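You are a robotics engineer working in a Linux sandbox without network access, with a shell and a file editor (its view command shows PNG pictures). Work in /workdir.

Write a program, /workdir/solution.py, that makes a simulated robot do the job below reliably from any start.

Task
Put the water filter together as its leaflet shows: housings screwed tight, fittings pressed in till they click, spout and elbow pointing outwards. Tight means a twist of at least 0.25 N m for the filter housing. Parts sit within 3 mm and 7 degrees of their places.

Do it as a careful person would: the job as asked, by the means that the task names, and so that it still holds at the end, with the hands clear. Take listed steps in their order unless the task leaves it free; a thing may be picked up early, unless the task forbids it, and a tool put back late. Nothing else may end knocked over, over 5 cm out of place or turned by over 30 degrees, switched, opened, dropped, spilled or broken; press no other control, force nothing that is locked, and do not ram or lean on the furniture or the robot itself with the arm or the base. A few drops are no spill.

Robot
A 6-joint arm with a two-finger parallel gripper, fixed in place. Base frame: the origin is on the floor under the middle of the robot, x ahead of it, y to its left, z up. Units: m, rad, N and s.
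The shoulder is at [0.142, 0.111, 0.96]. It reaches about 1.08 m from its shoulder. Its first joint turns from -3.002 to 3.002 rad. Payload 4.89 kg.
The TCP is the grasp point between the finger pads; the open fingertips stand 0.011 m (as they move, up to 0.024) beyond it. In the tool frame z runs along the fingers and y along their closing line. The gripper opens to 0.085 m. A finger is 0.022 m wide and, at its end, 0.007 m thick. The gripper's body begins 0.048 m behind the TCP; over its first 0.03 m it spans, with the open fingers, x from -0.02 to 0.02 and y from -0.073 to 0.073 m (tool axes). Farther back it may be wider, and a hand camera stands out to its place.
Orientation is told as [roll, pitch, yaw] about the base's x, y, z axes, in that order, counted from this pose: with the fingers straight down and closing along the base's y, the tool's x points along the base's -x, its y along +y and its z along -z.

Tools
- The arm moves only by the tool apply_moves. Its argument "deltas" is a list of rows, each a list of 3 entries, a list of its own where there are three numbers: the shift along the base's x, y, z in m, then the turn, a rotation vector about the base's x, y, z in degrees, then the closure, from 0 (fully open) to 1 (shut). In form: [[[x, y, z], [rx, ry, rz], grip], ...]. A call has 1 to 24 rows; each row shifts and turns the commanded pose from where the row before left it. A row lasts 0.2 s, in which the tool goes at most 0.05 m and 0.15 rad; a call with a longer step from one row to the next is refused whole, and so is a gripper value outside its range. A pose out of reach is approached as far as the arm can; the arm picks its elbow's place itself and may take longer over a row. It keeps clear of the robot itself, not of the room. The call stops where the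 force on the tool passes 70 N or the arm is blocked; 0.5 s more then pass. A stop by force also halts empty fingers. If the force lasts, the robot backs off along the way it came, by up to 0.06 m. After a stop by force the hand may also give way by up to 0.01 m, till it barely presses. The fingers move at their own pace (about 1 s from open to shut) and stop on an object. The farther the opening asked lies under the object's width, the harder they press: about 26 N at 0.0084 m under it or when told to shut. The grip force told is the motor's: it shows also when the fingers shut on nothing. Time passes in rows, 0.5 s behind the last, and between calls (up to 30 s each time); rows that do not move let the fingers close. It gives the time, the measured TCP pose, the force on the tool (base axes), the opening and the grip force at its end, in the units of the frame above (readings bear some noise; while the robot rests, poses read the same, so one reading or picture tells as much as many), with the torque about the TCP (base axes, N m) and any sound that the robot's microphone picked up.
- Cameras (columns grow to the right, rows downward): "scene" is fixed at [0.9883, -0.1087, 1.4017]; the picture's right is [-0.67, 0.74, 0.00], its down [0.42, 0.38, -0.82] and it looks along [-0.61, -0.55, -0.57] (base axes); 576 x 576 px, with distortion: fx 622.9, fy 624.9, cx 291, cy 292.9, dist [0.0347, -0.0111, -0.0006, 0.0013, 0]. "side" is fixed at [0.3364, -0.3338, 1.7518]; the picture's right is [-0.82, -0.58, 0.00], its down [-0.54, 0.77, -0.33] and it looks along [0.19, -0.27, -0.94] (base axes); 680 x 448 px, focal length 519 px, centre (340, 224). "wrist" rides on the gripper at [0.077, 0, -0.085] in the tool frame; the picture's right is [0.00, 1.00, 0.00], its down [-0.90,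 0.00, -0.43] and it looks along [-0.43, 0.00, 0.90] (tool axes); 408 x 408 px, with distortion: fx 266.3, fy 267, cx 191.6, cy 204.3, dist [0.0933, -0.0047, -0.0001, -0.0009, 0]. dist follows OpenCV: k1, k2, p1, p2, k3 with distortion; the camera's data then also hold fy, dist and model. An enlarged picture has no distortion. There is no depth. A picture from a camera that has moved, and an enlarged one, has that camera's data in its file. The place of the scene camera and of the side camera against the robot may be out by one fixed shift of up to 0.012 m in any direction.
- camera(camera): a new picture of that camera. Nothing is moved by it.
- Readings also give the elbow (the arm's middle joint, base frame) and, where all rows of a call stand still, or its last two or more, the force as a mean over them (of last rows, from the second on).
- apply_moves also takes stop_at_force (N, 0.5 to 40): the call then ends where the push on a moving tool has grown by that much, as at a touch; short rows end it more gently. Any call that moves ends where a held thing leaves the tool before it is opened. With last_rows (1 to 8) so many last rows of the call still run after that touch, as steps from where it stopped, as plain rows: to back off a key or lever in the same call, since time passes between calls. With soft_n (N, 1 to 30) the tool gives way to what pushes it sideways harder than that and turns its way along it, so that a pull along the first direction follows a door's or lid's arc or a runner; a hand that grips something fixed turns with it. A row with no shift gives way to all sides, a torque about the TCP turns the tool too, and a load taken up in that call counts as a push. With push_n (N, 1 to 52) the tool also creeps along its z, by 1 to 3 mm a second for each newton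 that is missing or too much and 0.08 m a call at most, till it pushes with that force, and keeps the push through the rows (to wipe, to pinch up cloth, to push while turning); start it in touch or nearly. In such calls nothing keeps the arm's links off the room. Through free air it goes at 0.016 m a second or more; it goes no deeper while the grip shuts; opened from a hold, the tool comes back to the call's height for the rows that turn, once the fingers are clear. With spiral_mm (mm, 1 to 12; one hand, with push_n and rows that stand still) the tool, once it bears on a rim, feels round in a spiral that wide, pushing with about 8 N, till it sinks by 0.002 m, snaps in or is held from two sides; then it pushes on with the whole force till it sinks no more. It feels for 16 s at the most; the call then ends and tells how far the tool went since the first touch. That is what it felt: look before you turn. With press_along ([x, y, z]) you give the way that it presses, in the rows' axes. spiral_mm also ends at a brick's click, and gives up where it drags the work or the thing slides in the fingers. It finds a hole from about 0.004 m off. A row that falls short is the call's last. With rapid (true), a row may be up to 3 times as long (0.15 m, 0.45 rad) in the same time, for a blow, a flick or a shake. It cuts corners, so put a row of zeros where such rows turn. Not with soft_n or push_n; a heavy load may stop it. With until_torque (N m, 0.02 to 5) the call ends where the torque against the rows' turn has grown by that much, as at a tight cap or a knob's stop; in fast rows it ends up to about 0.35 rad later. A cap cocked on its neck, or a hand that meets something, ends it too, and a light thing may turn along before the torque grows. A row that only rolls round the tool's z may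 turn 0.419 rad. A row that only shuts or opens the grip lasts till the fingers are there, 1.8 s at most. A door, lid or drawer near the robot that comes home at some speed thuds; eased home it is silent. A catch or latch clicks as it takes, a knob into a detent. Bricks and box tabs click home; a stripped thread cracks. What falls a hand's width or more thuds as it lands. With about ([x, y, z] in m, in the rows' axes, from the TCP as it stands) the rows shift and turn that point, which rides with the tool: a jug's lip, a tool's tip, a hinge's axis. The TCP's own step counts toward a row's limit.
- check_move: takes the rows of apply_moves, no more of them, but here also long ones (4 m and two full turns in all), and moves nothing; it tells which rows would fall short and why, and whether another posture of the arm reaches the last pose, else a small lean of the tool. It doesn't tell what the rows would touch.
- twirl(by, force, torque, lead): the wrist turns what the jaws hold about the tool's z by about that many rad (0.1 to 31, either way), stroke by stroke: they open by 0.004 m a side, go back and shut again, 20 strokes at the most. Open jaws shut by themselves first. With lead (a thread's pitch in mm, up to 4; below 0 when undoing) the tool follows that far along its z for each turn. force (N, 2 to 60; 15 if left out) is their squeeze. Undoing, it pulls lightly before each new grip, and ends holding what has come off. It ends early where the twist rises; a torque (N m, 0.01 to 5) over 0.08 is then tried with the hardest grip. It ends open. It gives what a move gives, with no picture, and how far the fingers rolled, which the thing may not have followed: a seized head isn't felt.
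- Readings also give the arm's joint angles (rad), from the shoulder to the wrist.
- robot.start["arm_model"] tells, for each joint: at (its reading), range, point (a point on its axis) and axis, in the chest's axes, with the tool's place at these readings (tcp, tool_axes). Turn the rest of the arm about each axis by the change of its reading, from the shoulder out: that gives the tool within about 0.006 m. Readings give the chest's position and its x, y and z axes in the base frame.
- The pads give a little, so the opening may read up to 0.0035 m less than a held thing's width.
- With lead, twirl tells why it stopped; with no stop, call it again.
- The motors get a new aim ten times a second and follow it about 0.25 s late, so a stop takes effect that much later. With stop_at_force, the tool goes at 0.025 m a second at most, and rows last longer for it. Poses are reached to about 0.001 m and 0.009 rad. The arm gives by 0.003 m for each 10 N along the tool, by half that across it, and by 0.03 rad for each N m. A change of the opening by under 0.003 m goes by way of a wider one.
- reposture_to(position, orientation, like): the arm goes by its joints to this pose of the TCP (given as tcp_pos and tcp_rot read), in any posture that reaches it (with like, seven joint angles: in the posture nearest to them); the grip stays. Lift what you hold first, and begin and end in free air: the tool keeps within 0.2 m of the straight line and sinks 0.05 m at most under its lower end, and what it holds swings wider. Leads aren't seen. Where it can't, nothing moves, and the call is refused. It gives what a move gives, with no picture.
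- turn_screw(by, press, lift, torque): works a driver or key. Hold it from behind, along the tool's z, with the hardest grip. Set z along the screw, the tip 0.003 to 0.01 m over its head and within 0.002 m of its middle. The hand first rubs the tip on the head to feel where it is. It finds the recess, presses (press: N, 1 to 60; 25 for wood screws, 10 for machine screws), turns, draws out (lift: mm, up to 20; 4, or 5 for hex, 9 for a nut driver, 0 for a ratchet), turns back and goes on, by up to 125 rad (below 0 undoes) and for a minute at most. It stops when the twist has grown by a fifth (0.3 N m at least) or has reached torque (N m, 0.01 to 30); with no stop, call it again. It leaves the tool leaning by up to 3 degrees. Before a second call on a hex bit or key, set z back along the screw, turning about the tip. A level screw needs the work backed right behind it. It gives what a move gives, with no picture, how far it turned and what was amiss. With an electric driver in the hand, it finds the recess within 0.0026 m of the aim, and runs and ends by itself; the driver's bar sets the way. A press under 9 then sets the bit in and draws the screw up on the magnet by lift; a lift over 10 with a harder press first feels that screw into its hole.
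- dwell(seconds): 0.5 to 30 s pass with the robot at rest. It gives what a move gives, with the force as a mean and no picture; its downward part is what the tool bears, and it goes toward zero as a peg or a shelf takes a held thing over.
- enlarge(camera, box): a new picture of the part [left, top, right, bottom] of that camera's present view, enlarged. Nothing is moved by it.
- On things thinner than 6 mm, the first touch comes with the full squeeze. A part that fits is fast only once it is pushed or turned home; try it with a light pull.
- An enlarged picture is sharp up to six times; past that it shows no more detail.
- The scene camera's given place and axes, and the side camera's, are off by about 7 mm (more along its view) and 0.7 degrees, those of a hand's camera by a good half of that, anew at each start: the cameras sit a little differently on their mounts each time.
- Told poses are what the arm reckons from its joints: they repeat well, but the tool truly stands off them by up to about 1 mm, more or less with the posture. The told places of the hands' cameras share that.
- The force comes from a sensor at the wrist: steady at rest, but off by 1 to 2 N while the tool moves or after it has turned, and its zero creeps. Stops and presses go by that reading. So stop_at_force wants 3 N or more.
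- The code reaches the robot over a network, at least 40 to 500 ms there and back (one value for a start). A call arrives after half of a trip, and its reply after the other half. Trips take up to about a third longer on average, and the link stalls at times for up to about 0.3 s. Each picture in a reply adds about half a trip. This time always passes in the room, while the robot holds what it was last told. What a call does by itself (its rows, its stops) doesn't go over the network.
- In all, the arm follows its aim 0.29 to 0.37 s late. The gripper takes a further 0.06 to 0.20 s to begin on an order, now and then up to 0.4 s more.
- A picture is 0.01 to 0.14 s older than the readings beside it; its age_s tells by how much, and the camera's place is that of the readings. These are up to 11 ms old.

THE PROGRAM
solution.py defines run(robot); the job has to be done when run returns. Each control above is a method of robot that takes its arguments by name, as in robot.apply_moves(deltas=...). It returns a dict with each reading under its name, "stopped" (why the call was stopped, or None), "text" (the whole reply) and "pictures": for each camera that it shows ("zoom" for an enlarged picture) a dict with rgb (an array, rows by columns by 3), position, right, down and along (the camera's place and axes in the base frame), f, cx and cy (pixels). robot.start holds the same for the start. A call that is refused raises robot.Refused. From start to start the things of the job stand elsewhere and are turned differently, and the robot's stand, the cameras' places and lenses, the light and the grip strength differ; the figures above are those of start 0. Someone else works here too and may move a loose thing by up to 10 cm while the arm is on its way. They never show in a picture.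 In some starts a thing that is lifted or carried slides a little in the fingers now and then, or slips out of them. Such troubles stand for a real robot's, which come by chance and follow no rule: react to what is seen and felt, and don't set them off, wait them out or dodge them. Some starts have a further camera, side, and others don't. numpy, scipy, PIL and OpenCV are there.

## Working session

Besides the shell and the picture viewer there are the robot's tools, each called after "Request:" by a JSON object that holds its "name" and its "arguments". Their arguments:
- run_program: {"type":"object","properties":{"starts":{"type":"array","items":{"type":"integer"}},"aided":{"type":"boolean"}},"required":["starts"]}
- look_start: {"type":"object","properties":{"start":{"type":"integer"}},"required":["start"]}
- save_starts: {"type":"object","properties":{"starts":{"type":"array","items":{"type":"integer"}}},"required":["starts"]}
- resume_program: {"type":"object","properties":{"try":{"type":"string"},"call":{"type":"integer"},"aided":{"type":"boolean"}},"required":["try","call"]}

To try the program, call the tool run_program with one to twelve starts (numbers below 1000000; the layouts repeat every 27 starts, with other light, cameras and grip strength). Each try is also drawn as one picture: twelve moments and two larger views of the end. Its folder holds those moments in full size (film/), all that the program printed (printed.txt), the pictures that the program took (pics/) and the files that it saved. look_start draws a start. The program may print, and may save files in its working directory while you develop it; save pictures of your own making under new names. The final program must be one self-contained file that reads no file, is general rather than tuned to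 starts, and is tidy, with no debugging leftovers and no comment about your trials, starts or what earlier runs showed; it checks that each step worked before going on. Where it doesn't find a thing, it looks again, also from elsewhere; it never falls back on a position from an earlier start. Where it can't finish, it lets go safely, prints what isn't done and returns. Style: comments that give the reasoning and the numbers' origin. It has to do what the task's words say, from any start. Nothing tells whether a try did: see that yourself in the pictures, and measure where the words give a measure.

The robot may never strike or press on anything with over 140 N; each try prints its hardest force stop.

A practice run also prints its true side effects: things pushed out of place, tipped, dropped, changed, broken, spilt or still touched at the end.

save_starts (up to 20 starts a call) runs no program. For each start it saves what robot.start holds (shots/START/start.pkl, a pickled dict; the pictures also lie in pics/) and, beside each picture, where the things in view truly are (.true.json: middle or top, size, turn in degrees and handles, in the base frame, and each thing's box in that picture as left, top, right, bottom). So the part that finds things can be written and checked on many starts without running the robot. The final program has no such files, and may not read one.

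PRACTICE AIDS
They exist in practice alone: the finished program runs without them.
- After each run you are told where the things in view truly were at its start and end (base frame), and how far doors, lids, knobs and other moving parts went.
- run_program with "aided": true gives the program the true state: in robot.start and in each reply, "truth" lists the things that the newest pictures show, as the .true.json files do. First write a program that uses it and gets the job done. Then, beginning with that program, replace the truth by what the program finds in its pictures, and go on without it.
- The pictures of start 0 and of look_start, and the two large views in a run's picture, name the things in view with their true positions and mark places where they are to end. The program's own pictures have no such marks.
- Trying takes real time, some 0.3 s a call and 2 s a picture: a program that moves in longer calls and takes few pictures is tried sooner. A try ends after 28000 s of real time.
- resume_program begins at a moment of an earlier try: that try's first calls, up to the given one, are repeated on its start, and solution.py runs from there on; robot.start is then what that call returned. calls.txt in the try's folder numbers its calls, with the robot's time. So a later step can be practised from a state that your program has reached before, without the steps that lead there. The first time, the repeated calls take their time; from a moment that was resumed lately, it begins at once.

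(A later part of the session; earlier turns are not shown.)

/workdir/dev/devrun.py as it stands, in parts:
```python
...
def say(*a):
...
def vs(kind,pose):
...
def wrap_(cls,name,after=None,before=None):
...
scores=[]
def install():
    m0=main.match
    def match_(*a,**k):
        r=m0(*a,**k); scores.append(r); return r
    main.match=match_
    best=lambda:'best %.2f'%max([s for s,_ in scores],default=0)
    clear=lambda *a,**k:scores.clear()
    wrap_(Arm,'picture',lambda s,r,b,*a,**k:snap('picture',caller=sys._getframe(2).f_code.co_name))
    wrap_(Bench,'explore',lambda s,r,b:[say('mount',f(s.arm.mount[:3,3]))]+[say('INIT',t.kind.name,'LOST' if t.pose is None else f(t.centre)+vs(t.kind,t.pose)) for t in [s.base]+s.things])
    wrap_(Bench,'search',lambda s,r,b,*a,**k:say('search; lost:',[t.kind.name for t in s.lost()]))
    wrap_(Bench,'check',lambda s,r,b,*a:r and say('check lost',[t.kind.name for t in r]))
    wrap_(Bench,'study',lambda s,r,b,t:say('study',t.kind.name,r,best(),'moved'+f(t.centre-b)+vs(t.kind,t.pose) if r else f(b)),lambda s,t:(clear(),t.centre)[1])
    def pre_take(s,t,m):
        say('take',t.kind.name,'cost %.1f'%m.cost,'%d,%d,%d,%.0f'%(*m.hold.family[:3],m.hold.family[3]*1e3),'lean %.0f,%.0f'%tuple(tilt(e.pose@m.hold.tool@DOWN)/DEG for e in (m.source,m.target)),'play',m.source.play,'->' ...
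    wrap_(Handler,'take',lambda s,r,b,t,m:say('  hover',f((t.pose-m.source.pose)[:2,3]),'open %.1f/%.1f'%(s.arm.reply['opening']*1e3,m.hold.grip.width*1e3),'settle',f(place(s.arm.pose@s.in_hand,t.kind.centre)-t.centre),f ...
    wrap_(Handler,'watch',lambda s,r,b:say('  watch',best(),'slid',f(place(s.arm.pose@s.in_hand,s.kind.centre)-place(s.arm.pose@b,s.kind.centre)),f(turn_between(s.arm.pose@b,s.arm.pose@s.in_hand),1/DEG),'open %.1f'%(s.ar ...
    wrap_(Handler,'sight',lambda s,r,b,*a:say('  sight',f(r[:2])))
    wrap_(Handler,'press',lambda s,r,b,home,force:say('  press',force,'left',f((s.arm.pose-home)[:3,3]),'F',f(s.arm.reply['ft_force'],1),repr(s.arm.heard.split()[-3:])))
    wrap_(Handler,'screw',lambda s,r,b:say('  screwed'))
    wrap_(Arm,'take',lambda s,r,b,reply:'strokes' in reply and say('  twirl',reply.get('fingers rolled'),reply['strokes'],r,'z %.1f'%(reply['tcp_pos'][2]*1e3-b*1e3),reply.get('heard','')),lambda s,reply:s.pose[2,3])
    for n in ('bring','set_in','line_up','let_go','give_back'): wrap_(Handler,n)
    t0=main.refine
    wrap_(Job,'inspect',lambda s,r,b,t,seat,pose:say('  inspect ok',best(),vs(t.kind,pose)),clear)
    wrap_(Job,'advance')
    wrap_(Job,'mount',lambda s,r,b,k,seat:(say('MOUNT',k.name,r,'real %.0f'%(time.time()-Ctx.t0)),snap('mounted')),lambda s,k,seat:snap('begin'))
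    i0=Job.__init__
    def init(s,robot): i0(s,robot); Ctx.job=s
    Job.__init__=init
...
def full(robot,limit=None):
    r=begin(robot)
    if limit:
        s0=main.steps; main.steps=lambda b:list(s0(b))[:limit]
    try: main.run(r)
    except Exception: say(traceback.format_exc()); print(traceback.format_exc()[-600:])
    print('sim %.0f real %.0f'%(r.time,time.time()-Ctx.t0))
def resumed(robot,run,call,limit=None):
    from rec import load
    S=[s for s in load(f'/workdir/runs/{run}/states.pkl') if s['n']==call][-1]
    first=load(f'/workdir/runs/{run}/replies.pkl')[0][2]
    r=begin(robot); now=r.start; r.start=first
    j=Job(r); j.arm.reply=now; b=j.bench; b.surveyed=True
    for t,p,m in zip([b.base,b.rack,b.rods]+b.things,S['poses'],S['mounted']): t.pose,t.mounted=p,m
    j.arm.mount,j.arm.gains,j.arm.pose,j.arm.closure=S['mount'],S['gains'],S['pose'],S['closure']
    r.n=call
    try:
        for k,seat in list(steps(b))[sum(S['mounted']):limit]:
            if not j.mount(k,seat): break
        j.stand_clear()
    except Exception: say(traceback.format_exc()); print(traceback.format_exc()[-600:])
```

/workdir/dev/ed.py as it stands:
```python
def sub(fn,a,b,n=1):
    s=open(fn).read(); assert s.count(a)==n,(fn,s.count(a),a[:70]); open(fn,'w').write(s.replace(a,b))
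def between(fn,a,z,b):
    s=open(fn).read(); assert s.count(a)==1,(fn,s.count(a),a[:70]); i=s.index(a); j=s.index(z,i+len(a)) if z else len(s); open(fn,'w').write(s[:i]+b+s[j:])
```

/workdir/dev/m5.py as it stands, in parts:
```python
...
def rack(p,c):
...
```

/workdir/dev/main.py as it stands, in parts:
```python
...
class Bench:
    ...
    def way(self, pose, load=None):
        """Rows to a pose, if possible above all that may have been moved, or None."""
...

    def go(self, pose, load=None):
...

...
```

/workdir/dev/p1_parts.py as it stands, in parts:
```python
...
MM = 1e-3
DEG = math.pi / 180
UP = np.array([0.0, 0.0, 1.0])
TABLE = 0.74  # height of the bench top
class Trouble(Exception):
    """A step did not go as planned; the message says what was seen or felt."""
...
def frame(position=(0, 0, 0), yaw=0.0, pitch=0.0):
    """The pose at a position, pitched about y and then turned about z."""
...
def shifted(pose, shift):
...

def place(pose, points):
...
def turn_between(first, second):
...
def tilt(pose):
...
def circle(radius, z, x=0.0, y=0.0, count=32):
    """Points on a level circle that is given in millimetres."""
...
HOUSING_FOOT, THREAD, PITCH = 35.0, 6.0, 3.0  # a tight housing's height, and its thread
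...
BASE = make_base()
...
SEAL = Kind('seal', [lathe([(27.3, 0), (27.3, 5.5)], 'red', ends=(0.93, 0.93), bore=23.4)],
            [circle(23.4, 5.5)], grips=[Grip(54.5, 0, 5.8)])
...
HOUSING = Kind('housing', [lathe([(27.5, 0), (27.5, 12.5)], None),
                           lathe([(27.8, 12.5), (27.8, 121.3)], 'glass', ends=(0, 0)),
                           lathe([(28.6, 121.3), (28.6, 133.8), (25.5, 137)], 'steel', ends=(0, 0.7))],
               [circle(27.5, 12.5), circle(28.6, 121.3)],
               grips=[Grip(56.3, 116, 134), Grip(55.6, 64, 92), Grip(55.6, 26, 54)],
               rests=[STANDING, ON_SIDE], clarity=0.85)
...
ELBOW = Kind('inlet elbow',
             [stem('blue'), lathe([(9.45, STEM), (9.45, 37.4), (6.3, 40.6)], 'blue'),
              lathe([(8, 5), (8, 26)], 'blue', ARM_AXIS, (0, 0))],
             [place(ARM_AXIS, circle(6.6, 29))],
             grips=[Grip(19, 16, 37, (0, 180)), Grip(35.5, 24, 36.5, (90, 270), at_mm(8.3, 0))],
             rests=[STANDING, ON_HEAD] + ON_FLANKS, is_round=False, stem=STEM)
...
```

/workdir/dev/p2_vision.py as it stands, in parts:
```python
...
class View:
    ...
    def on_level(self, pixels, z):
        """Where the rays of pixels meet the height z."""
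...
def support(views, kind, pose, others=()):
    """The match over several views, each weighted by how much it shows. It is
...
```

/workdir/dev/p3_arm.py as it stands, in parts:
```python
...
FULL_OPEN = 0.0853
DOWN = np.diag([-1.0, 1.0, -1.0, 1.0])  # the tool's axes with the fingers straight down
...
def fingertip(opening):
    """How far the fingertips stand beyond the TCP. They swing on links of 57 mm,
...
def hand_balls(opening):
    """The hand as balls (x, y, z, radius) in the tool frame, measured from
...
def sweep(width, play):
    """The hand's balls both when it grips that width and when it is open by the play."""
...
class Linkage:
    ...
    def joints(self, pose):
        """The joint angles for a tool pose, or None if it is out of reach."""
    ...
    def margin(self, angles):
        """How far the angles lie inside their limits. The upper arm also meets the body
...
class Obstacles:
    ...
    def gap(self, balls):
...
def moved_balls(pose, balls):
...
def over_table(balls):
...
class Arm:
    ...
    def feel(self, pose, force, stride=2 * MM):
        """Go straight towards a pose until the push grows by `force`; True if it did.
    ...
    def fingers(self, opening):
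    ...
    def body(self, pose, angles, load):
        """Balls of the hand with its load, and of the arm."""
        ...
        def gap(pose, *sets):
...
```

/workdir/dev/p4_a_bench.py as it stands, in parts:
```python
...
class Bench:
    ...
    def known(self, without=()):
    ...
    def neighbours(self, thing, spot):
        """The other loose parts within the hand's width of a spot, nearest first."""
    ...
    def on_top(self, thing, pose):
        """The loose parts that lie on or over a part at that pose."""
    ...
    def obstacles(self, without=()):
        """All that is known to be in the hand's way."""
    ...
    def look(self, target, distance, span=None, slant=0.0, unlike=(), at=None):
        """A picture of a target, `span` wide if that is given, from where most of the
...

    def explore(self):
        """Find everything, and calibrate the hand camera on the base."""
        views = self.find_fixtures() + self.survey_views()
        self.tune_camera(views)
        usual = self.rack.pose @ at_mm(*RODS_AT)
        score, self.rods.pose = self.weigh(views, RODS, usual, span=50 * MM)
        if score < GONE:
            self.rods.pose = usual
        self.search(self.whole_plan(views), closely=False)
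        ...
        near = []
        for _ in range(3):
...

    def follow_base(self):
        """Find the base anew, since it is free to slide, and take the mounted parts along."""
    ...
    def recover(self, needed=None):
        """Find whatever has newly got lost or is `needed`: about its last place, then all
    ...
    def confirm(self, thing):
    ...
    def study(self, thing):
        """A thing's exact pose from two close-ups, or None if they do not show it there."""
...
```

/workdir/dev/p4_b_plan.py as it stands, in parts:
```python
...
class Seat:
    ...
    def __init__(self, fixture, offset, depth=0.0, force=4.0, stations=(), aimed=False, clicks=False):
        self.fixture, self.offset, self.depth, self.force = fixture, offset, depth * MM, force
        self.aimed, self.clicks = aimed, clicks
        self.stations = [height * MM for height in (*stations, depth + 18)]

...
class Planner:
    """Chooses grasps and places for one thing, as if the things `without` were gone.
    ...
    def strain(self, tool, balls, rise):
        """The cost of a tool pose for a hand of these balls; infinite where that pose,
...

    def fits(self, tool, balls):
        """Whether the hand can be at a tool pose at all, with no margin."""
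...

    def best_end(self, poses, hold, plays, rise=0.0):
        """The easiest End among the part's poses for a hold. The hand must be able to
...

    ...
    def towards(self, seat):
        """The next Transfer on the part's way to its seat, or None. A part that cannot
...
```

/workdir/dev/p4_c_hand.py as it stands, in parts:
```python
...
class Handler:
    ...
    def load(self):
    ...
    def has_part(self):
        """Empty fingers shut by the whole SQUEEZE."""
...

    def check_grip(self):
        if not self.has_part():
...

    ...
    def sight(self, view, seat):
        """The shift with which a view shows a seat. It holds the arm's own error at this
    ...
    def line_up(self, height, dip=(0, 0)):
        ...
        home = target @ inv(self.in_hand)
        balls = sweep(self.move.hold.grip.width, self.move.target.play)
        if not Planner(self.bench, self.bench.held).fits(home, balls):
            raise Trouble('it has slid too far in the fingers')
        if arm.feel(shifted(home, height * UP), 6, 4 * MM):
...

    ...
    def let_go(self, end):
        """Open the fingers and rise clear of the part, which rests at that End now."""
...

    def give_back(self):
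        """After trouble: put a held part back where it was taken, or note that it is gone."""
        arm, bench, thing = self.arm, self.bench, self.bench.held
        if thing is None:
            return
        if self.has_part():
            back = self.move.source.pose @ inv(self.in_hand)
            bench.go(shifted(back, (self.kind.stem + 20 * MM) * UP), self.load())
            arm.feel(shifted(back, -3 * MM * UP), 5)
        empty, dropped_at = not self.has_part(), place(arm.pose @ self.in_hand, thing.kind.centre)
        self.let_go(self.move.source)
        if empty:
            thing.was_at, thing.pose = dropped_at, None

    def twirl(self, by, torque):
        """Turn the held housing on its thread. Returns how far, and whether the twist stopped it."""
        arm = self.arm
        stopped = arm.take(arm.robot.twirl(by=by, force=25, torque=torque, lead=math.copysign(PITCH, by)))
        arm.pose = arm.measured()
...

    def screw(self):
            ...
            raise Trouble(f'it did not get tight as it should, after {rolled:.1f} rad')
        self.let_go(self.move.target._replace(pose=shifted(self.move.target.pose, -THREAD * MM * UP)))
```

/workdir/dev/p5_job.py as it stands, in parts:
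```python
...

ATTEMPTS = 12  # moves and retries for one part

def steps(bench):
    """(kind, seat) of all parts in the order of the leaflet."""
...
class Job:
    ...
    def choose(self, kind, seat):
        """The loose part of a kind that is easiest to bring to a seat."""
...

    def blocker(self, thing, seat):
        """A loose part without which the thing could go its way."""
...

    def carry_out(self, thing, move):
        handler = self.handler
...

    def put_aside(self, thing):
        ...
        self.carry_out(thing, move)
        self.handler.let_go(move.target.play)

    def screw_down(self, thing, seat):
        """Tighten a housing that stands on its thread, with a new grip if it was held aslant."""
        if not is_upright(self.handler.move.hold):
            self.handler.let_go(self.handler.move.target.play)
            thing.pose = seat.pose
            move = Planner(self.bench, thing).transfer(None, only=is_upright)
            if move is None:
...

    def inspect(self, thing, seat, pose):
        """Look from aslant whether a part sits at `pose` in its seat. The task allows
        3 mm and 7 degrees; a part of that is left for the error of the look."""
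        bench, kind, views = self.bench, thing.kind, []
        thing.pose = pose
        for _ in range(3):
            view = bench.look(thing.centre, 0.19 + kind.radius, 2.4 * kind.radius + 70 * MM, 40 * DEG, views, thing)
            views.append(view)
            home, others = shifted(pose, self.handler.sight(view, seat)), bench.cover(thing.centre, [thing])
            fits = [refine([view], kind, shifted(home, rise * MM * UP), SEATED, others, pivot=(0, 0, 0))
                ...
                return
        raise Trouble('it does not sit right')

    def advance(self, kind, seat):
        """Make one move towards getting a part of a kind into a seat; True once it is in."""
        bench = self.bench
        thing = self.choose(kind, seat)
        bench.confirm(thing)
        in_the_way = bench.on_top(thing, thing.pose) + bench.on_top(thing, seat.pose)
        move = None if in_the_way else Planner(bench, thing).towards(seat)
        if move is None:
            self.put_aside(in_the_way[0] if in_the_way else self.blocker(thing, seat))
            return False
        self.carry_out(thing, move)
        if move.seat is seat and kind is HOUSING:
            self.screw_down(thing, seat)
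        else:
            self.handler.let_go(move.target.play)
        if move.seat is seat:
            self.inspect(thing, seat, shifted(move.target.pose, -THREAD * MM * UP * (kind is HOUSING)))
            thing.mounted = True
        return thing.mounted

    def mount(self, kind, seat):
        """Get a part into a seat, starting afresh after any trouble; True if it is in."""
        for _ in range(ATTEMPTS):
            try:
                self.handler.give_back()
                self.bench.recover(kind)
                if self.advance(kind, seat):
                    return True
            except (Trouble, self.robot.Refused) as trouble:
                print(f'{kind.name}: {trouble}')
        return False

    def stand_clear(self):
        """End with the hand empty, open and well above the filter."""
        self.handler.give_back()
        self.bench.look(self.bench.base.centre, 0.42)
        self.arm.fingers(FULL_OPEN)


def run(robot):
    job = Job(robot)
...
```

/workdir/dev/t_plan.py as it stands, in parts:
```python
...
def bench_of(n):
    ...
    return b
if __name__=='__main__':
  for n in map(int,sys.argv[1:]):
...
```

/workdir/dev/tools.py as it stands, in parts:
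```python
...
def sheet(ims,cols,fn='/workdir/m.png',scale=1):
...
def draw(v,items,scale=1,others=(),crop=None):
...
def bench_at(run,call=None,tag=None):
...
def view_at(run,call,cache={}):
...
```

```bash
cd /workdir/dev; python - <<'E'
from ed import *
f='p4_c_hand.py'
between(f,"    def give_back(self):","    def twirl(",'''    def give_back(self):
        """After trouble: put a held part back where it was taken, or note that it is gone."""
        arm, bench, thing = self.arm, self.bench, self.bench.held
        if thing is None:
            return
        if self.has_part():
            back = self.move.source.pose @ inv(self.in_hand)
            if not self.fits(back, self.move.source):
                back = self.taken_at
            bench.go(shifted(back, (self.kind.stem + 20 * MM) * UP), self.load())
            arm.feel(shifted(back, -3 * MM * UP), 5)
        if self.has_part():
            self.let_go(self.move.source)
        else:
            bench.held, thing.pose, thing.was_at = None, None, place(arm.pose @ self.in_hand, thing.kind.centre)
            arm.fingers(self.move.hold.grip.width + 2 * self.move.source.play)

''')
sub(f,'''        balls = sweep(self.move.hold.grip.width, self.move.target.play)
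        if not Planner(self.bench, self.bench.held).fits(home, balls):
''','''        if not self.fits(home, self.move.target):
''')
sub(f,'''    def check_grip(self):''','''    def fits(self, tool, end):
        """Whether the hand can be at a tool pose at all and open there, with no margin."""
        angles = self.arm.linkage.joints(tool)
        if angles is None:
            return False
        balls = np.vstack(self.arm.body(tool, angles, sweep(self.move.hold.grip.width, end.play)))
        return min(over_table(balls), self.bench.obstacles().gap(balls)) > -0.5 * MM

    def check_grip(self):''')
sub(f,'''        self.let_go(self.move.target._replace(pose=shifted(self.move.target.pose, -THREAD * MM * UP)))
''','''        end = self.move.target
        self.move = self.move._replace(target=end._replace(pose=shifted(end.pose, -THREAD * MM * UP)))
''')
f='p4_b_plan.py'
between(f,"    def fits(self, tool, balls):","    def best_end(","")
sub(f,'''        self.aimed, self.clicks = aimed, clicks
''','''        self.aimed, self.clicks, self.filled = aimed, clicks, False
''')
f='p5_job.py'
sub(f,"ATTEMPTS = 12  # moves and retries for one part","ATTEMPTS, PATIENCE = 14, 3  # moves and retries for one part, and repeats of one trouble")
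sub(f,"        self.handler.let_go(move.target.play)\n\n    def screw_down","        self.handler.let_go(move.target)\n\n    def screw_down")
sub(f,'''            self.handler.let_go(self.handler.move.target.play)
            thing.pose = seat.pose
''','''            self.handler.let_go(self.handler.move.target)
''')
sub(f,'''    def inspect(self, thing, seat, pose):
        """Look from aslant whether a part sits at `pose` in its seat. The task allows
        3 mm and 7 degrees; a part of that is left for the error of the look."""
        bench, kind, views = self.bench, thing.kind, []
        thing.pose = pose
''','''    def inspect(self, thing, seat):
        """Look from aslant whether a part sits in its seat as it should. The task allows
        3 mm and 7 degrees; a part of that is left for the error of the look."""
        bench, kind, views = self.bench, thing.kind, []
''')
sub(f,"shifted(pose, self.handler.sight(view, seat))","shifted(thing.pose, self.handler.sight(view, seat))")
sub(f,"        raise Trouble('it does not sit right')","        raise Trouble('it does not seem to sit right')")
between(f,"    def advance(self, kind, seat):",None,'''    def advance(self, kind, seat):
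        """Make one move towards getting a part of a kind into a seat."""
        bench = self.bench
        thing = self.choose(kind, seat)
        bench.confirm(thing)
        in_the_way = bench.on_top(thing, thing.pose) + bench.on_top(thing, seat.pose)
        move = None if in_the_way else Planner(bench, thing).towards(seat)
        if move is None:
            self.put_aside(in_the_way[0] if in_the_way else self.blocker(thing, seat))
            return
        self.carry_out(thing, move)
        if move.seat is not seat:
            self.handler.let_go(move.target)
            return
        if kind is HOUSING:
            self.screw_down(thing, seat)
        # What has clicked or is tight stays in, whatever the look shows: a pull would lift the base.
        thing.mounted = seat.filled = seat.clicks or kind is HOUSING
        self.handler.let_go(self.handler.move.target)
        if kind is HOUSING:
            bench.follow_base()
        self.inspect(thing, seat)
        thing.mounted = seat.filled = True

    def mount(self, kind, seat):
        """Get a part into a seat, starting afresh after any trouble; True if it is in."""
        troubles, upset = Counter(), False
        for _ in range(ATTEMPTS):
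            try:
                self.handler.give_back()
                self.bench.recover(kind)
                if upset:
                    self.bench.follow_base()
                upset = False
                self.advance(kind, seat)
            except (Trouble, self.robot.Refused) as trouble:
                print(f'{kind.name}: {trouble}')
                troubles[str(trouble)] += 1
                upset = True
            if seat.filled or PATIENCE in troubles.values():
                break
        return seat.filled

    def explore(self):
        self.bench.explore()

    def stand_clear(self):
        """End with the hand empty, open and well above the filter."""
        self.handler.give_back()
        self.bench.look(self.bench.base.centre, 0.42)
        self.arm.fingers(FULL_OPEN)

    def persist(self, action):
        """Do something, again if there is trouble; True if it was done."""
        for _ in range(PATIENCE):
            try:
                action()
                return True
            except (Trouble, self.robot.Refused) as trouble:
                print(trouble)
        return False


def run(robot):
    job = Job(robot)
    to_do = list(steps(job.bench))
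    if job.persist(job.bench.explore):
        while to_do and job.mount(*to_do[0]):
            to_do.pop(0)
        job.persist(job.stand_clear)
    print('Not done: ' + ', '.join(kind.name for kind, _ in to_do) if to_do else 'The filter is assembled.')
''')
sub(f,'''    def explore(self):
        self.bench.explore()

''','')
f='devrun.py'
sub(f,'''    m0=main.match
    def match_(*a,**k):
        r=m0(*a,**k); scores.append(r); return r
    main.match=match_
''','''    m0=main.match; e0=main.edge_match
    def match_(*a,**k):
        r=m0(*a,**k); scores.append(r); return r
    def edge_(*a,**k):
        r=e0(*a,**k)
        if sys._getframe(1).f_code.co_name!='match': scores.append(r)
        return r
    main.match=match_; main.edge_match=edge_
''')
between(f,"    wrap_(Bench,'study'","    def pre_take",'''    wrap_(Bench,'study',lambda s,r,b,t:say('study',t.kind.name,r is not None,best(),'moved'+f(place(r,t.kind.centre)-b)+vs(t.kind,r) if r is not None else f(b)),lambda s,t:(clear(),t.centre)[1])
    wrap_(Bench,'follow_base',lambda s,r,b:say('  base',best(),f((s.base.pose-b)[:2,3]),'%.1f'%(turn_between(b,s.base.pose)[2]/DEG),vs(BASE,s.base.pose)),lambda s:(clear(),s.base.pose)[1])
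''')
sub(f,"'scores %.2f %.2f'%(scores[-3][0],scores[-2][0])","'score %.2f'%scores[-1][0]")
sub(f,"lambda s,r,b,t,seat,pose:say('  inspect ok',best(),vs(t.kind,pose)),clear)","lambda s,r,b,t,seat:say('  inspect ok',best(),vs(t.kind,t.pose)),clear)")
sub(f,"; b.surveyed=True","")
sub(f,"wrap_(Handler,'screw',lambda s,r,b:say('  screwed'))","wrap_(Handler,'screw')")
sub(f,"j.stand_clear()","j.persist(j.stand_clear)")
E
sh build.sh; cat > t_study.py <<'E'
"""t_study.py run call1 call2 kindname : offline study on two recorded views"""
from tools import *
run=sys.argv[1]; calls=[int(c) for c in sys.argv[2:4]]; b=bench_at(run,calls[0]); V=[view_at(run,c) for c in calls]
it=iter(V); b.look=lambda *a,**k:next(it)
mid=V[0].on_level(V[0].size/2,TABLE+.01); t=min((t for t in b.known() if sys.argv[4] in t.kind.name),key=lambda t:norm(t.centre-mid))
t0=time.time(); p=b.study(t); print(time.time()-t0,None if p is None else (tilt(p)/DEG,place(p,t.kind.centre),support(V,t.kind,p)),[x for x in V[0].truth or [] if norm(x['centre']-t.centre)<.03])
if p is not None: sheet([draw(v,[(t.kind,p)]) for v in V],2)
E
OMP_NUM_THREADS=1 python t_study.py 014_start0 246 249 bung; OMP_NUM_THREADS=1 python t_plan.py 0 1 2 3 5 6 8 9 10 11 14 15
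```

```text
0.5059769153594971 (62.00000000241081, array([ 0.4832618 , -0.82031148,  0.74947768]), np.float64(0.6775087732526566)) [{'name': 'cartridge bung', 'centre': [0.485, -0.821, 0.749], 'size': [0.022, 0.022, 0.019], 'yaw': 136.0, 'tilt': 62, 'foot_top_z': [0.731, 0.767]}]
0 17s bung:2.1(30,38)_>5.2(13,75) spou:1.4(26,25)>0.1(0,0) elbo:0.7(15,15)_>2.5(30,60)>2.1(22,22)
1 12s elbo:1.7(0,0p)[4s]_>2.7(15,75)>1.4(15,15)
2 11s spou:2.1(37,36)>1.4(38,38) elbo:2.5(30,60)>2.1(22,22)
3 14s none:spout elbo:1.9(0,0p)[4s]_>2.5(30,60)>1.9(30,30)
5 15s seal:UNDER 3.9(38,38) bung:2.1(30,38)_>3.5(13,75) elbo:2.6(15,15p)[4s]_>2.6(30,60)>1.5(15,15)
6 10s bung:2.2(52,16)_>2.5(17,45) elbo:2.5(30,60)>1.9(30,30)
8 12s elbo:1.2(0,0)_>3.3(15,75)>1.5(15,15)
9 10s elbo:FAIL
10 12s seal:UNDER 1.7(0,0) bung:2.2(15,53)_>2.2(24,38) none:housing spou:2.1(37,36)>1.4(38,38) elbo:0.3(0,0)_>2.5(30,60)>1.4(15,15)
11 14s seal:FAIL valv:FAIL spou:1.5(26,25)>0.9(30,30) elbo:0.6(0,0)_>2.5(30,60)>1.4(15,15)
14 10s elbo:1.5(0,0p)_>2.5(30,60)>1.4(15,15)
15 14s bung:2.0(45,23)_>2.5(9,53) spou:2.1(37,36)>1.4(38,38) elbo:2.5(15,15)[4s]_>2.5(30,60)>1.4(15,15)
```

```bash
cd /workdir/dev; D=zz OMP_NUM_THREADS=1 python t_plan.py 9 11 | cut -c1-900; cat > t_map.py <<'E'
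"""t_map.py scene : top view of the believed scene in the rack's frame"""
from t_plan import *
def top(b,scale=.85):
    im=np.full((int(560*scale),int(900*scale),3),255,np.uint8); R=inv(b.rack.pose)
    px=lambda p:((place(R,p)[...,:2]*1e3*(1,-1)+(520,470))*scale)
    for t in b.known():
        for s in t.kind.solids:
            cv2.polylines(im,[cv2.convexHull(px(place(t.pose,s.points)).astype(np.int32))],True,(0,0,0) if not t.mounted else (0,150,0))
        if t.kind.grips: cv2.putText(im,t.kind.name.split()[-1][:4],tuple(px(t.centre).astype(int).tolist()),0,.35,(200,0,0))
    s=px(b.arm.linkage.shoulder); cv2.putText(im,'shoulder at %d,%d'%tuple(place(R,b.arm.linkage.shoulder)[:2]*1e3),(5,12),0,.4,(0,0,255))
    return im
if __name__=='__main__': sheet([top(bench_of(int(n))) for n in sys.argv[1:]],2)
E
python t_map.py 9 11
```

```text
elbo:  pick 1,90 housing -53..-30; 1,90 rack -135..-60; 1,90 reach [-150]; 1,270 housing [45, 53]; 1,270 housing/rack [60]; 1,270 rack 75..135; 1,270 reach [150]; 1,270 table [30, 38]; 2,0 rack 75..105; 3,0 rack 75..105; 4,0 rack 75..105; 5,0 rack 75..105; 6,0 rack 75..105; 7,0 rack 75..105; 8,0 rack 75..105; 9,0 rack 75..105; 10,0 rack 75..105; 11,0 rack 75..105; 12,0 rack 75..105; 13,0 rack 75..105; 14,0 rack 75..105; 15,0 rack 75..105; 16,0 rack 75..105; 17,0 rack 75..105; 18,0 rack 75..105; 19,0 reach 75..105; 20,0 reach 75..105; 21,0 reach 75..105; 22,0 rack/reach [105]; 22,0 reach [75, 90]; 23,0 rack [75, 90]; 23,0 rack/reach [105]; 24,0 rack 75..105; 25,0 rack 75..105; 26,0 rack -105..-75; 27,0 rack -105..-75; 28,0 rack -105..-75; 29,0 rack [-105, -90]; 29,0 rack/reach [-75]; 30,0 rack/reach [-75]; 30,0 reach [-105, -90]; 31,0 reach -105..-75; 32,0 reach -105..-75; 33,0 reach -105
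 put 0,0 OK 15..60; 0,0 arm-spout [-60, -53]; 0,0 arm-spout/housing [-45]; 0,0 housing -38..8; 0,0 reach -90..90; 0,0 table [-75]; 0,180 OK -60..-15; 0,180 arm-spout 53..75; 0,180 arm-spout/housing [45]; 0,180 arm-spout/table [90]; 0,180 housing -8..38; 0,180 reach [-90, -75]; 1,90 reach -90..90; 1,270 OK -60..-8; 1,270 furn/table [90]; 1,270 housing 0..75; 1,270 reach [-90, -75]; 14,0 furn [90]; 14,0 housing [75]; 14,0 reach [-90, -75]; 15,0 housing [75]; 15,0 reach [-90, -75]; 15,0 table [90]; 16,0 furn [90]; 16,0 housing [75]; 16,0 reach [-90, -75]; 17,0 housing [75]; 17,0 reach [-90, -75]; 17,0 table [90]; 18,0 furn/table [90]; 18,0 housing [75]; 18,0 reach [-90, -75]; 34,0 furn/table [-90]; 34,0 housing [-105]; 34,0 reach [90, 105]; 35,0 housing [-105]; 35,0 reach [90, 105]; 35,0 table [-90]; 36,0 furn [-90]; 36,0 housing [-105]; 36,0 reach [90, 105]; 37,0 housing [-105]; 37,0 reach
9 11s elbo:FAIL
seal:  pick 0,0 arm-housing/armtable/cartridge/reach [60]; 0,0 arm-housing/base/cartridge/furn/reach/spout [-45, -38]; 0,0 arm-housing/cartridge/furn/reach/spout [45]; 0,0 arm-housing/cartridge/reach/spout [53]; 0,0 arm-housing/furn/reach/spout [38]; 0,0 cartridge/furn/reach/spout [-30]; 0,0 reach -8..8; 0,0 reach/spout -22..30; 0,0 reach/table [-60, -53] 
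 put 0,0 OK -60..60; 0,0 arm-housing/armtable/reach [75]; 0,0 reach [90]; 0,0 reach/table [-90, -75]
valv:  pick 0,0 arm-furn/armtable/furn/reach [-120]; 0,0 arm-furn/furn/reach -135..135; 0,0 arm-furn/furn/reach/table [128]; 0,0 furn/reach -180..180; 0,0 reach/table [120] 
 put 0,0 OK -60..60; 0,0 arm-furn/housing/reach/table [90]; 0,0 armtable/housing/reach [75]; 0,0 housing/reach [8, 15]; 0,0 reach/table [-90, -75]; 1,0 arm-furn/housing/reach/table [90]; 1,0 armtable/housing/reach [75]; 1,0 reach/table [-90, -75]
11 15s seal:FAIL valv:FAIL spou:1.5(26,25)>0.9(30,30) elbo:0.6(0,0)_>2.5(30,60)>1.4(15,15)
```

View /workdir/m.png

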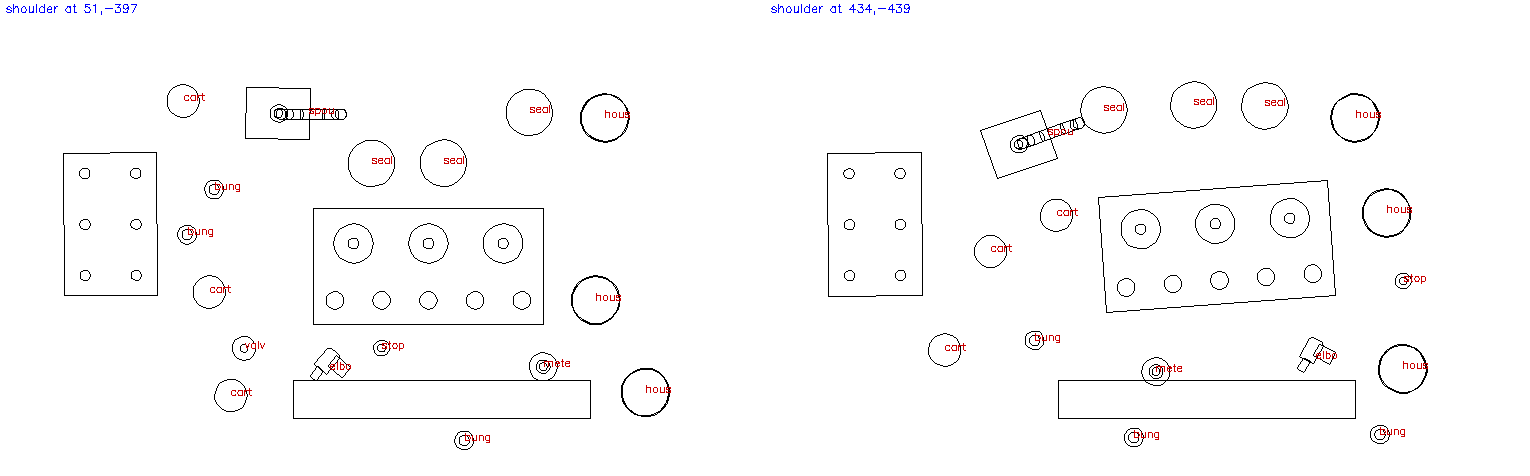

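```bash
cd /workdir/dev; python - <<'E'
from ed import *
f='p4_b_plan.py'
s=open(f).read()
s+='''
    def drag(self):
        """(tool pose, shift) to pull a low part to where it has more room, with the shut
        fingertips pressed on its top; None if there is no such way."""
        def room(shift):
            return self.obstacles.gap(moved_balls(shifted(pose, shift), self.kind.balls))

        pose, now = self.thing.pose, room(np.zeros(3))
        points = place(pose, self.kind.points)
        crest = points[points[:, 2] > points[:, 2].max() - 0.5 * MM]
        if crest[0, 2] > TABLE + 40 * MM:
            return None
        shifts = [shift for far in (15, 25, 40) for shift in circle(far, 0, count=12)
                  if min(room(shift * part) for part in (0.2, 0.5, 0.75)) > min(now, 3 * MM) - 0.5 * MM]
        tips = [frame(spot, yaw * DEG, pitch * DEG) @ DOWN @ frame(-fingertip(0) * UP)
                for spot in (crest.mean(axis=0), *crest[::len(crest) // 4 + 1])
                if norm(crest - spot, axis=1).min() < 12 * MM
                for pitch in (0, 20) for yaw in range(0, 360, 30)]
        for shift in sorted(shifts, key=lambda shift: 0.1 * norm(shift) - room(shift))[:6]:
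            costs = [sum(self.strain(shifted(tool, part * shift), hand_balls(0), 30 * MM) for part in (0, 0.5, 1))
                     for tool in tips]
            if min(costs) < math.inf and room(shift) > now + 3 * MM:
                return tips[np.argmin(costs)], shift
        return None
'''
s=s.replace("        pose, now = self.thing.pose, room(np.zeros(3))\n","        pose = self.thing.pose\n        now = room(np.zeros(3))\n")
open(f,'w').write(s)
f='p4_c_hand.py'
sub(f,"    def twirl(self, by",'''    def drag(self, thing, tool, shift):
        """Pull a part along under the shut fingertips. Aiming 1.5 mm deeper presses with 5 N."""
        arm = self.arm
        arm.fingers(0)
        self.bench.go(shifted(tool, 15 * MM * UP))
        if not arm.feel(shifted(tool, -5 * MM * UP), 3, 1 * MM):
            raise Trouble('the fingertips did not touch it')
        arm.move(shifted(arm.pose, -1.5 * MM * UP))
        arm.feel(shifted(arm.pose, shift), 15)
        thing.pose = shifted(thing.pose, (arm.pose - tool)[:3, 3] * (1, 1, 0))
        arm.move(shifted(arm.pose, 20 * MM * UP), 10 * MM)

    def twirl(self, by''')
f='p5_job.py'
between(f,"    def blocker(self, thing, seat):","    def carry_out(",'''    def make_way(self, thing, seat):
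        """Put aside a loose part without which the thing could go its way, or else drag
        the thing out into the open."""
        near = self.bench.neighbours(thing, thing.centre) + self.bench.neighbours(thing, seat.pose[:3, 3])
        for count in range(1, len(near) + 1):
            if Planner(self.bench, thing, near[:count]).towards(seat):
                return self.put_aside(near[count - 1])
        pull = Planner(self.bench, thing).drag()
        if pull is None:
            raise Trouble('found no way to take it')
        return self.handler.drag(thing, *pull)

''')
sub(f,'''        move = None if in_the_way else Planner(bench, thing).towards(seat)
        if move is None:
            self.put_aside(in_the_way[0] if in_the_way else self.blocker(thing, seat))
            return
''','''        if in_the_way:
            self.put_aside(in_the_way[0])
            return
        move = Planner(bench, thing).towards(seat)
        if move is None:
            self.make_way(thing, seat)
            return
''')
f='devrun.py'
sub(f,"    wrap_(Job,'advance')","    wrap_(Job,'advance'); wrap_(Handler,'drag',lambda s,r,b,t,tool,shift:say('  dragged',t.kind.name,f(shift),f(t.centre-b)),lambda s,t,*a:t.centre)")
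sub(f,'''        s0=main.steps; main.steps=lambda b:list(s0(b))[:limit]''','''        s0=main.steps; main.steps=lambda b:list(s0(b))[limit if isinstance(limit,slice) else slice(limit)]''')
E
sh build.sh; python - <<'E'
from t_plan import *
b=bench_of(9); t=[t for t in b.things if t.kind is ELBOW][0]; t0=time.time(); r=Planner(b,t).drag(); print(r,time.time()-t0, place(inv(b.rack.pose),t.centre+r[1])-place(inv(b.rack.pose),t.centre))
b=bench_of(11)
for t in b.things:
    if t.kind is SEAL: 
        seat=list(steps(b))[0][1]; print(Planner(b,t).towards(seat) is not None,[ (n.kind.name) for n in b.neighbours(t,t.centre)], Planner(b,t,b.neighbours(t,t.centre)).towards(seat) is not None, Planner(b,t).drag() is not None)
E
cat > ../solution.py <<'E'
import sys; sys.path.insert(0,'/workdir/dev')
import devrun
def run(robot):
    devrun.full(robot,slice(-1,None))
E
```

```text
(array([[-0.8660254 ,  0.5       ,  0.        ,  0.50529875],
       [ 0.5       ,  0.8660254 ,  0.        , -0.18082988],
       [ 0.        ,  0.        , -1.        ,  0.78251298],
       [ 0.        ,  0.        ,  0.        ,  1.        ]]), array([ 0.01299038, -0.0075    ,  0.        ])) 0.0917503833770752 [-3.89154988e-03  1.44864019e-02  2.28417285e-12]
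False ['spout', 'seal'] True True
True ['seal', 'seal'] True True
True ['seal', 'housing'] True True
```

Request:
{"name": "run_program", "arguments": {"starts": [9,1,14,3], "aided": true}}

```text
start 9: the program ran to its end; ended at 28 s after 23 calls; force stops 0; side effects: none; picture: runs/016_start9/film.png
truly, at the start (base frame, m): filter base middle [0.5, -0.343, 0.771], turned -135.0 degrees; housing seal middle [0.633, -0.382, 0.743], turned -15.0 degrees; sediment cartridge middle [0.557, -0.071, 0.789], turned 25.0 degrees; cartridge bung middle [0.742, -0.229, 0.749], turned 86.0 degrees; housing seal middle [0.574, -0.442, 0.743], turned -143.0 degrees; carbon cartridge middle [0.661, -0.14, 0.789], turned -106.0 degrees; cartridge bung middle [0.728, -0.169, 0.749], turned 89.0 degrees; housing seal middle [0.544, -0.555, 0.743], turned -144.0 degrees; mineral cartridge middle [0.842, -0.276, 0.789], turned 51.0 degrees; cartridge bung middle [0.326, -0.228, 0.749], turned -54.0 degrees; filter housing middle [0.214, -0.418, 0.809], turned 107.0 degrees; filter housing middle [0.333, -0.454, 0.809], turned -56.0 degrees; filter housing middle [0.477, -0.613, 0.809], turned 140.0 degrees; inlet elbow middle [0.497, -0.175, 0.749], turned 4.0 degrees; pressure meter middle [0.321, -0.355, 0.76], turned -109.0 degrees; flush stopper middle [0.471, -0.237, 0.756], turned 12.0 degrees
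truly, at the end (base frame, m): filter base middle [0.5, -0.343, 0.771], turned -135.0 degrees; housing seal middle [0.633, -0.382, 0.743], turned -15.0 degrees; sediment cartridge middle [0.557, -0.071, 0.789], turned 25.0 degrees; cartridge bung middle [0.742, -0.229, 0.749], turned 86.0 degrees; housing seal middle [0.574, -0.442, 0.743], turned -143.0 degrees; carbon cartridge middle [0.661, -0.14, 0.789], turned -106.0 degrees; cartridge bung middle [0.728, -0.169, 0.749], turned 89.0 degrees; housing seal middle [0.544, -0.555, 0.743], turned -144.0 degrees; mineral cartridge middle [0.842, -0.276, 0.789], turned 51.0 degrees; cartridge bung middle [0.326, -0.228, 0.749], turned -54.0 degrees; filter housing middle [0.214, -0.418, 0.809], turned 107.0 degrees; filter housing middle [0.333, -0.454, 0.809], turned -56.0 degrees; filter housing middle [0.477, -0.613, 0.809], turned 140.0 degrees; inlet elbow middle [0.497, -0.175, 0.749], turned 4.0 degrees; pressure meter middle [0.321, -0.355, 0.76], turned -109.0 degrees; flush stopper middle [0.471, -0.237, 0.756], turned 12.0 degrees
stopped in row 7: the arm was blocked; the commanded pose is now the measured one
stopped in row 3: the arm was blocked; the commanded pose is now the measured one
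stopped in row 2: the arm was blocked; the commanded pose is now the measured one
Not done: inlet elbow
sim 28 real 34

start 1: the program ran to its end; ended at 300 s after 142 calls; force stops 0; side effects: none; picture: runs/016_start1/film.png
truly, at the start (base frame, m): filter base middle [0.559, 0.507, 0.771], turned -88.0 degrees; housing seal middle [0.691, 0.583, 0.743], turned 170.0 degrees; sediment cartridge middle [0.523, 0.686, 0.789], turned 107.0 degrees; cartridge bung middle [0.55, 0.755, 0.749], turned -71.0 degrees; housing seal middle [0.701, 0.493, 0.743], turned 93.0 degrees; carbon cartridge middle [0.601, 0.698, 0.789], turned -174.0 degrees; cartridge bung middle [0.36, 0.742, 0.749], turned 150.0 degrees; housing seal middle [0.722, 0.338, 0.743], turned 175.0 degrees; mineral cartridge middle [0.426, 0.744, 0.789], turned 175.0 degrees; cartridge bung middle [0.677, 0.421, 0.749], turned -85.0 degrees; filter housing middle [0.476, 0.283, 0.809], turned -66.0 degrees; filter housing middle [0.38, 0.253, 0.809], turned -97.0 degrees; filter housing middle [0.623, 0.298, 0.809], turned -113.0 degrees; inlet elbow middle [0.34, 0.592, 0.749], turned 121.0 degrees; pressure meter middle [0.451, 0.356, 0.76], turned 15.0 degrees; flush stopper middle [0.334, 0.41, 0.756], turned 116.0 degrees
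truly, at the end (base frame, m): filter base middle [0.559, 0.507, 0.771], turned -88.0 degrees; housing seal middle [0.691, 0.583, 0.743], turned 170.0 degrees; sediment cartridge middle [0.523, 0.686, 0.789], turned 107.0 degrees; cartridge bung middle [0.55, 0.755, 0.749], turned -71.0 degrees; housing seal middle [0.701, 0.493, 0.743], turned 93.0 degrees; carbon cartridge middle [0.601, 0.698, 0.789], turned -174.0 degrees; cartridge bung middle [0.36, 0.742, 0.749], turned 150.0 degrees; housing seal middle [0.722, 0.338, 0.743], turned 175.0 degrees; mineral cartridge middle [0.426, 0.744, 0.789], turned 175.0 degrees; cartridge bung middle [0.677, 0.421, 0.749], turned -85.0 degrees; filter housing middle [0.476, 0.283, 0.809], turned -66.0 degrees; filter housing middle [0.38, 0.253, 0.809], turned -97.0 degrees; filter housing middle [0.623, 0.298, 0.809], turned -113.0 degrees; inlet elbow middle [0.516, 0.624, 0.79], turned -88.0 degrees; pressure meter middle [0.451, 0.356, 0.76], turned 15.0 degrees; flush stopper middle [0.334, 0.41, 0.756], turned 116.0 degrees
The filter is assembled.
sim 300 real 331

start 14: the program ran to its end; ended at 215 s after 113 calls; force stops 0; side effects: none; picture: runs/016_start14/film.png
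truly, at the start (base frame, m): filter base middle [0.407, -0.709, 0.771], turned -74.0 degrees; housing seal middle [0.564, -0.823, 0.743], turned -16.0 degrees; sediment cartridge middle [0.557, -0.565, 0.789], turned 3.0 degrees; cartridge bung middle [0.61, -0.456, 0.749], turned 81.0 degrees; housing seal middle [0.718, -0.728, 0.743], turned -5.0 degrees; carbon cartridge middle [0.579, -0.625, 0.789], turned 163.0 degrees; cartridge bung middle [0.579, -0.7, 0.749], turned 63.0 degrees; housing seal middle [0.248, -0.886, 0.743], turned -48.0 degrees; mineral cartridge middle [0.646, -0.679, 0.789], turned -47.0 degrees; cartridge bung middle [0.711, -0.573, 0.749], turned 115.0 degrees; filter housing middle [0.244, -0.563, 0.809], turned -176.0 degrees; filter housing middle [0.25, -0.656, 0.809], turned 95.0 degrees; filter housing middle [0.242, -0.755, 0.809], turned 1.0 degrees; inlet elbow middle [0.348, -0.441, 0.749], turned 74.0 degrees; pressure meter middle [0.204, -0.488, 0.76], turned 135.0 degrees; flush stopper middle [0.432, -0.432, 0.756], turned 2.0 degrees
truly, at the end (base frame, m): filter base middle [0.408, -0.709, 0.771], turned -74.0 degrees; housing seal middle [0.564, -0.823, 0.743], turned -16.0 degrees; sediment cartridge middle [0.557, -0.565, 0.789], turned 3.0 degrees; cartridge bung middle [0.61, -0.456, 0.749], turned 81.0 degrees; housing seal middle [0.718, -0.728, 0.743], turned -5.0 degrees; carbon cartridge middle [0.579, -0.625, 0.789], turned 163.0 degrees; cartridge bung middle [0.579, -0.7, 0.749], turned 63.0 degrees; housing seal middle [0.248, -0.886, 0.743], turned -48.0 degrees; mineral cartridge middle [0.646, -0.679, 0.789], turned -47.0 degrees; cartridge bung middle [0.711, -0.573, 0.749], turned 115.0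 degrees; filter housing middle [0.244, -0.563, 0.809], turned -176.0 degrees; filter housing middle [0.25, -0.656, 0.809], turned 95.0 degrees; filter housing middle [0.242, -0.755, 0.809], turned 1.0 degrees; inlet elbow middle [0.336, -0.606, 0.79], turned -73.0 degrees; pressure meter middle [0.204, -0.488, 0.76], turned 135.0 degrees; flush stopper middle [0.432, -0.432, 0.756], turned 2.0 degrees
The filter is assembled.
sim 215 real 251

start 3: the program ran to its end; ended at 327 s after 166 calls; force stops 0; side effects: none; picture: runs/016_start3/film.png
truly, at the start (base frame, m): filter base middle [0.441, -0.571, 0.771], turned 1.0 degrees; housing seal middle [0.508, -0.767, 0.743], turned 73.0 degrees; sediment cartridge middle [0.713, -0.677, 0.789], turned -43.0 degrees; cartridge bung middle [0.54, -0.704, 0.749], turned -6.0 degrees; housing seal middle [0.423, -0.745, 0.743], turned 178.0 degrees; carbon cartridge middle [0.665, -0.575, 0.789], turned -129.0 degrees; cartridge bung middle [0.492, -0.7, 0.749], turned -58.0 degrees; housing seal middle [0.637, -0.67, 0.743], turned 86.0 degrees; mineral cartridge middle [0.669, -0.476, 0.789], turned 130.0 degrees; cartridge bung middle [0.427, -0.73, 0.749], turned -12.0 degrees; filter housing middle [0.24, -0.515, 0.809], turned -180.0 degrees; filter housing middle [0.237, -0.611, 0.809], turned 7.0 degrees; filter housing middle [0.261, -0.769, 0.809], turned 150.0 degrees; inlet elbow middle [0.586, -0.392, 0.749], turned 37.0 degrees; pressure meter middle [0.7, -0.398, 0.76], turned 54.0 degrees; flush stopper middle [0.178, -0.627, 0.756], turned 95.0 degrees
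truly, at the end (base frame, m): filter base middle [0.441, -0.571, 0.771], turned 1.0 degrees; housing seal middle [0.508, -0.767, 0.743], turned 73.0 degrees; sediment cartridge middle [0.713, -0.677, 0.789], turned -43.0 degrees; cartridge bung middle [0.54, -0.704, 0.749], turned -6.0 degrees; housing seal middle [0.423, -0.745, 0.743], turned 178.0 degrees; carbon cartridge middle [0.665, -0.575, 0.789], turned -129.0 degrees; cartridge bung middle [0.492, -0.7, 0.749], turned -58.0 degrees; housing seal middle [0.637, -0.67, 0.743], turned 86.0 degrees; mineral cartridge middle [0.669, -0.476, 0.789], turned 130.0 degrees; cartridge bung middle [0.427, -0.73, 0.749], turned -12.0 degrees; filter housing middle [0.24, -0.515, 0.809], turned -180.0 degrees; filter housing middle [0.237, -0.611, 0.809], turned 7.0 degrees; filter housing middle [0.261, -0.769, 0.809], turned 150.0 degrees; inlet elbow middle [0.336, -0.713, 0.749], turned 47.0 degrees; pressure meter middle [0.7, -0.398, 0.76], turned 54.0 degrees; flush stopper middle [0.178, -0.627, 0.756], turned 95.0 degrees
inlet elbow: it met something over its seat
inlet elbow: it met something over its seat
inlet elbow: it met something over its seat
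Not done: inlet elbow
sim 326 real 368
```

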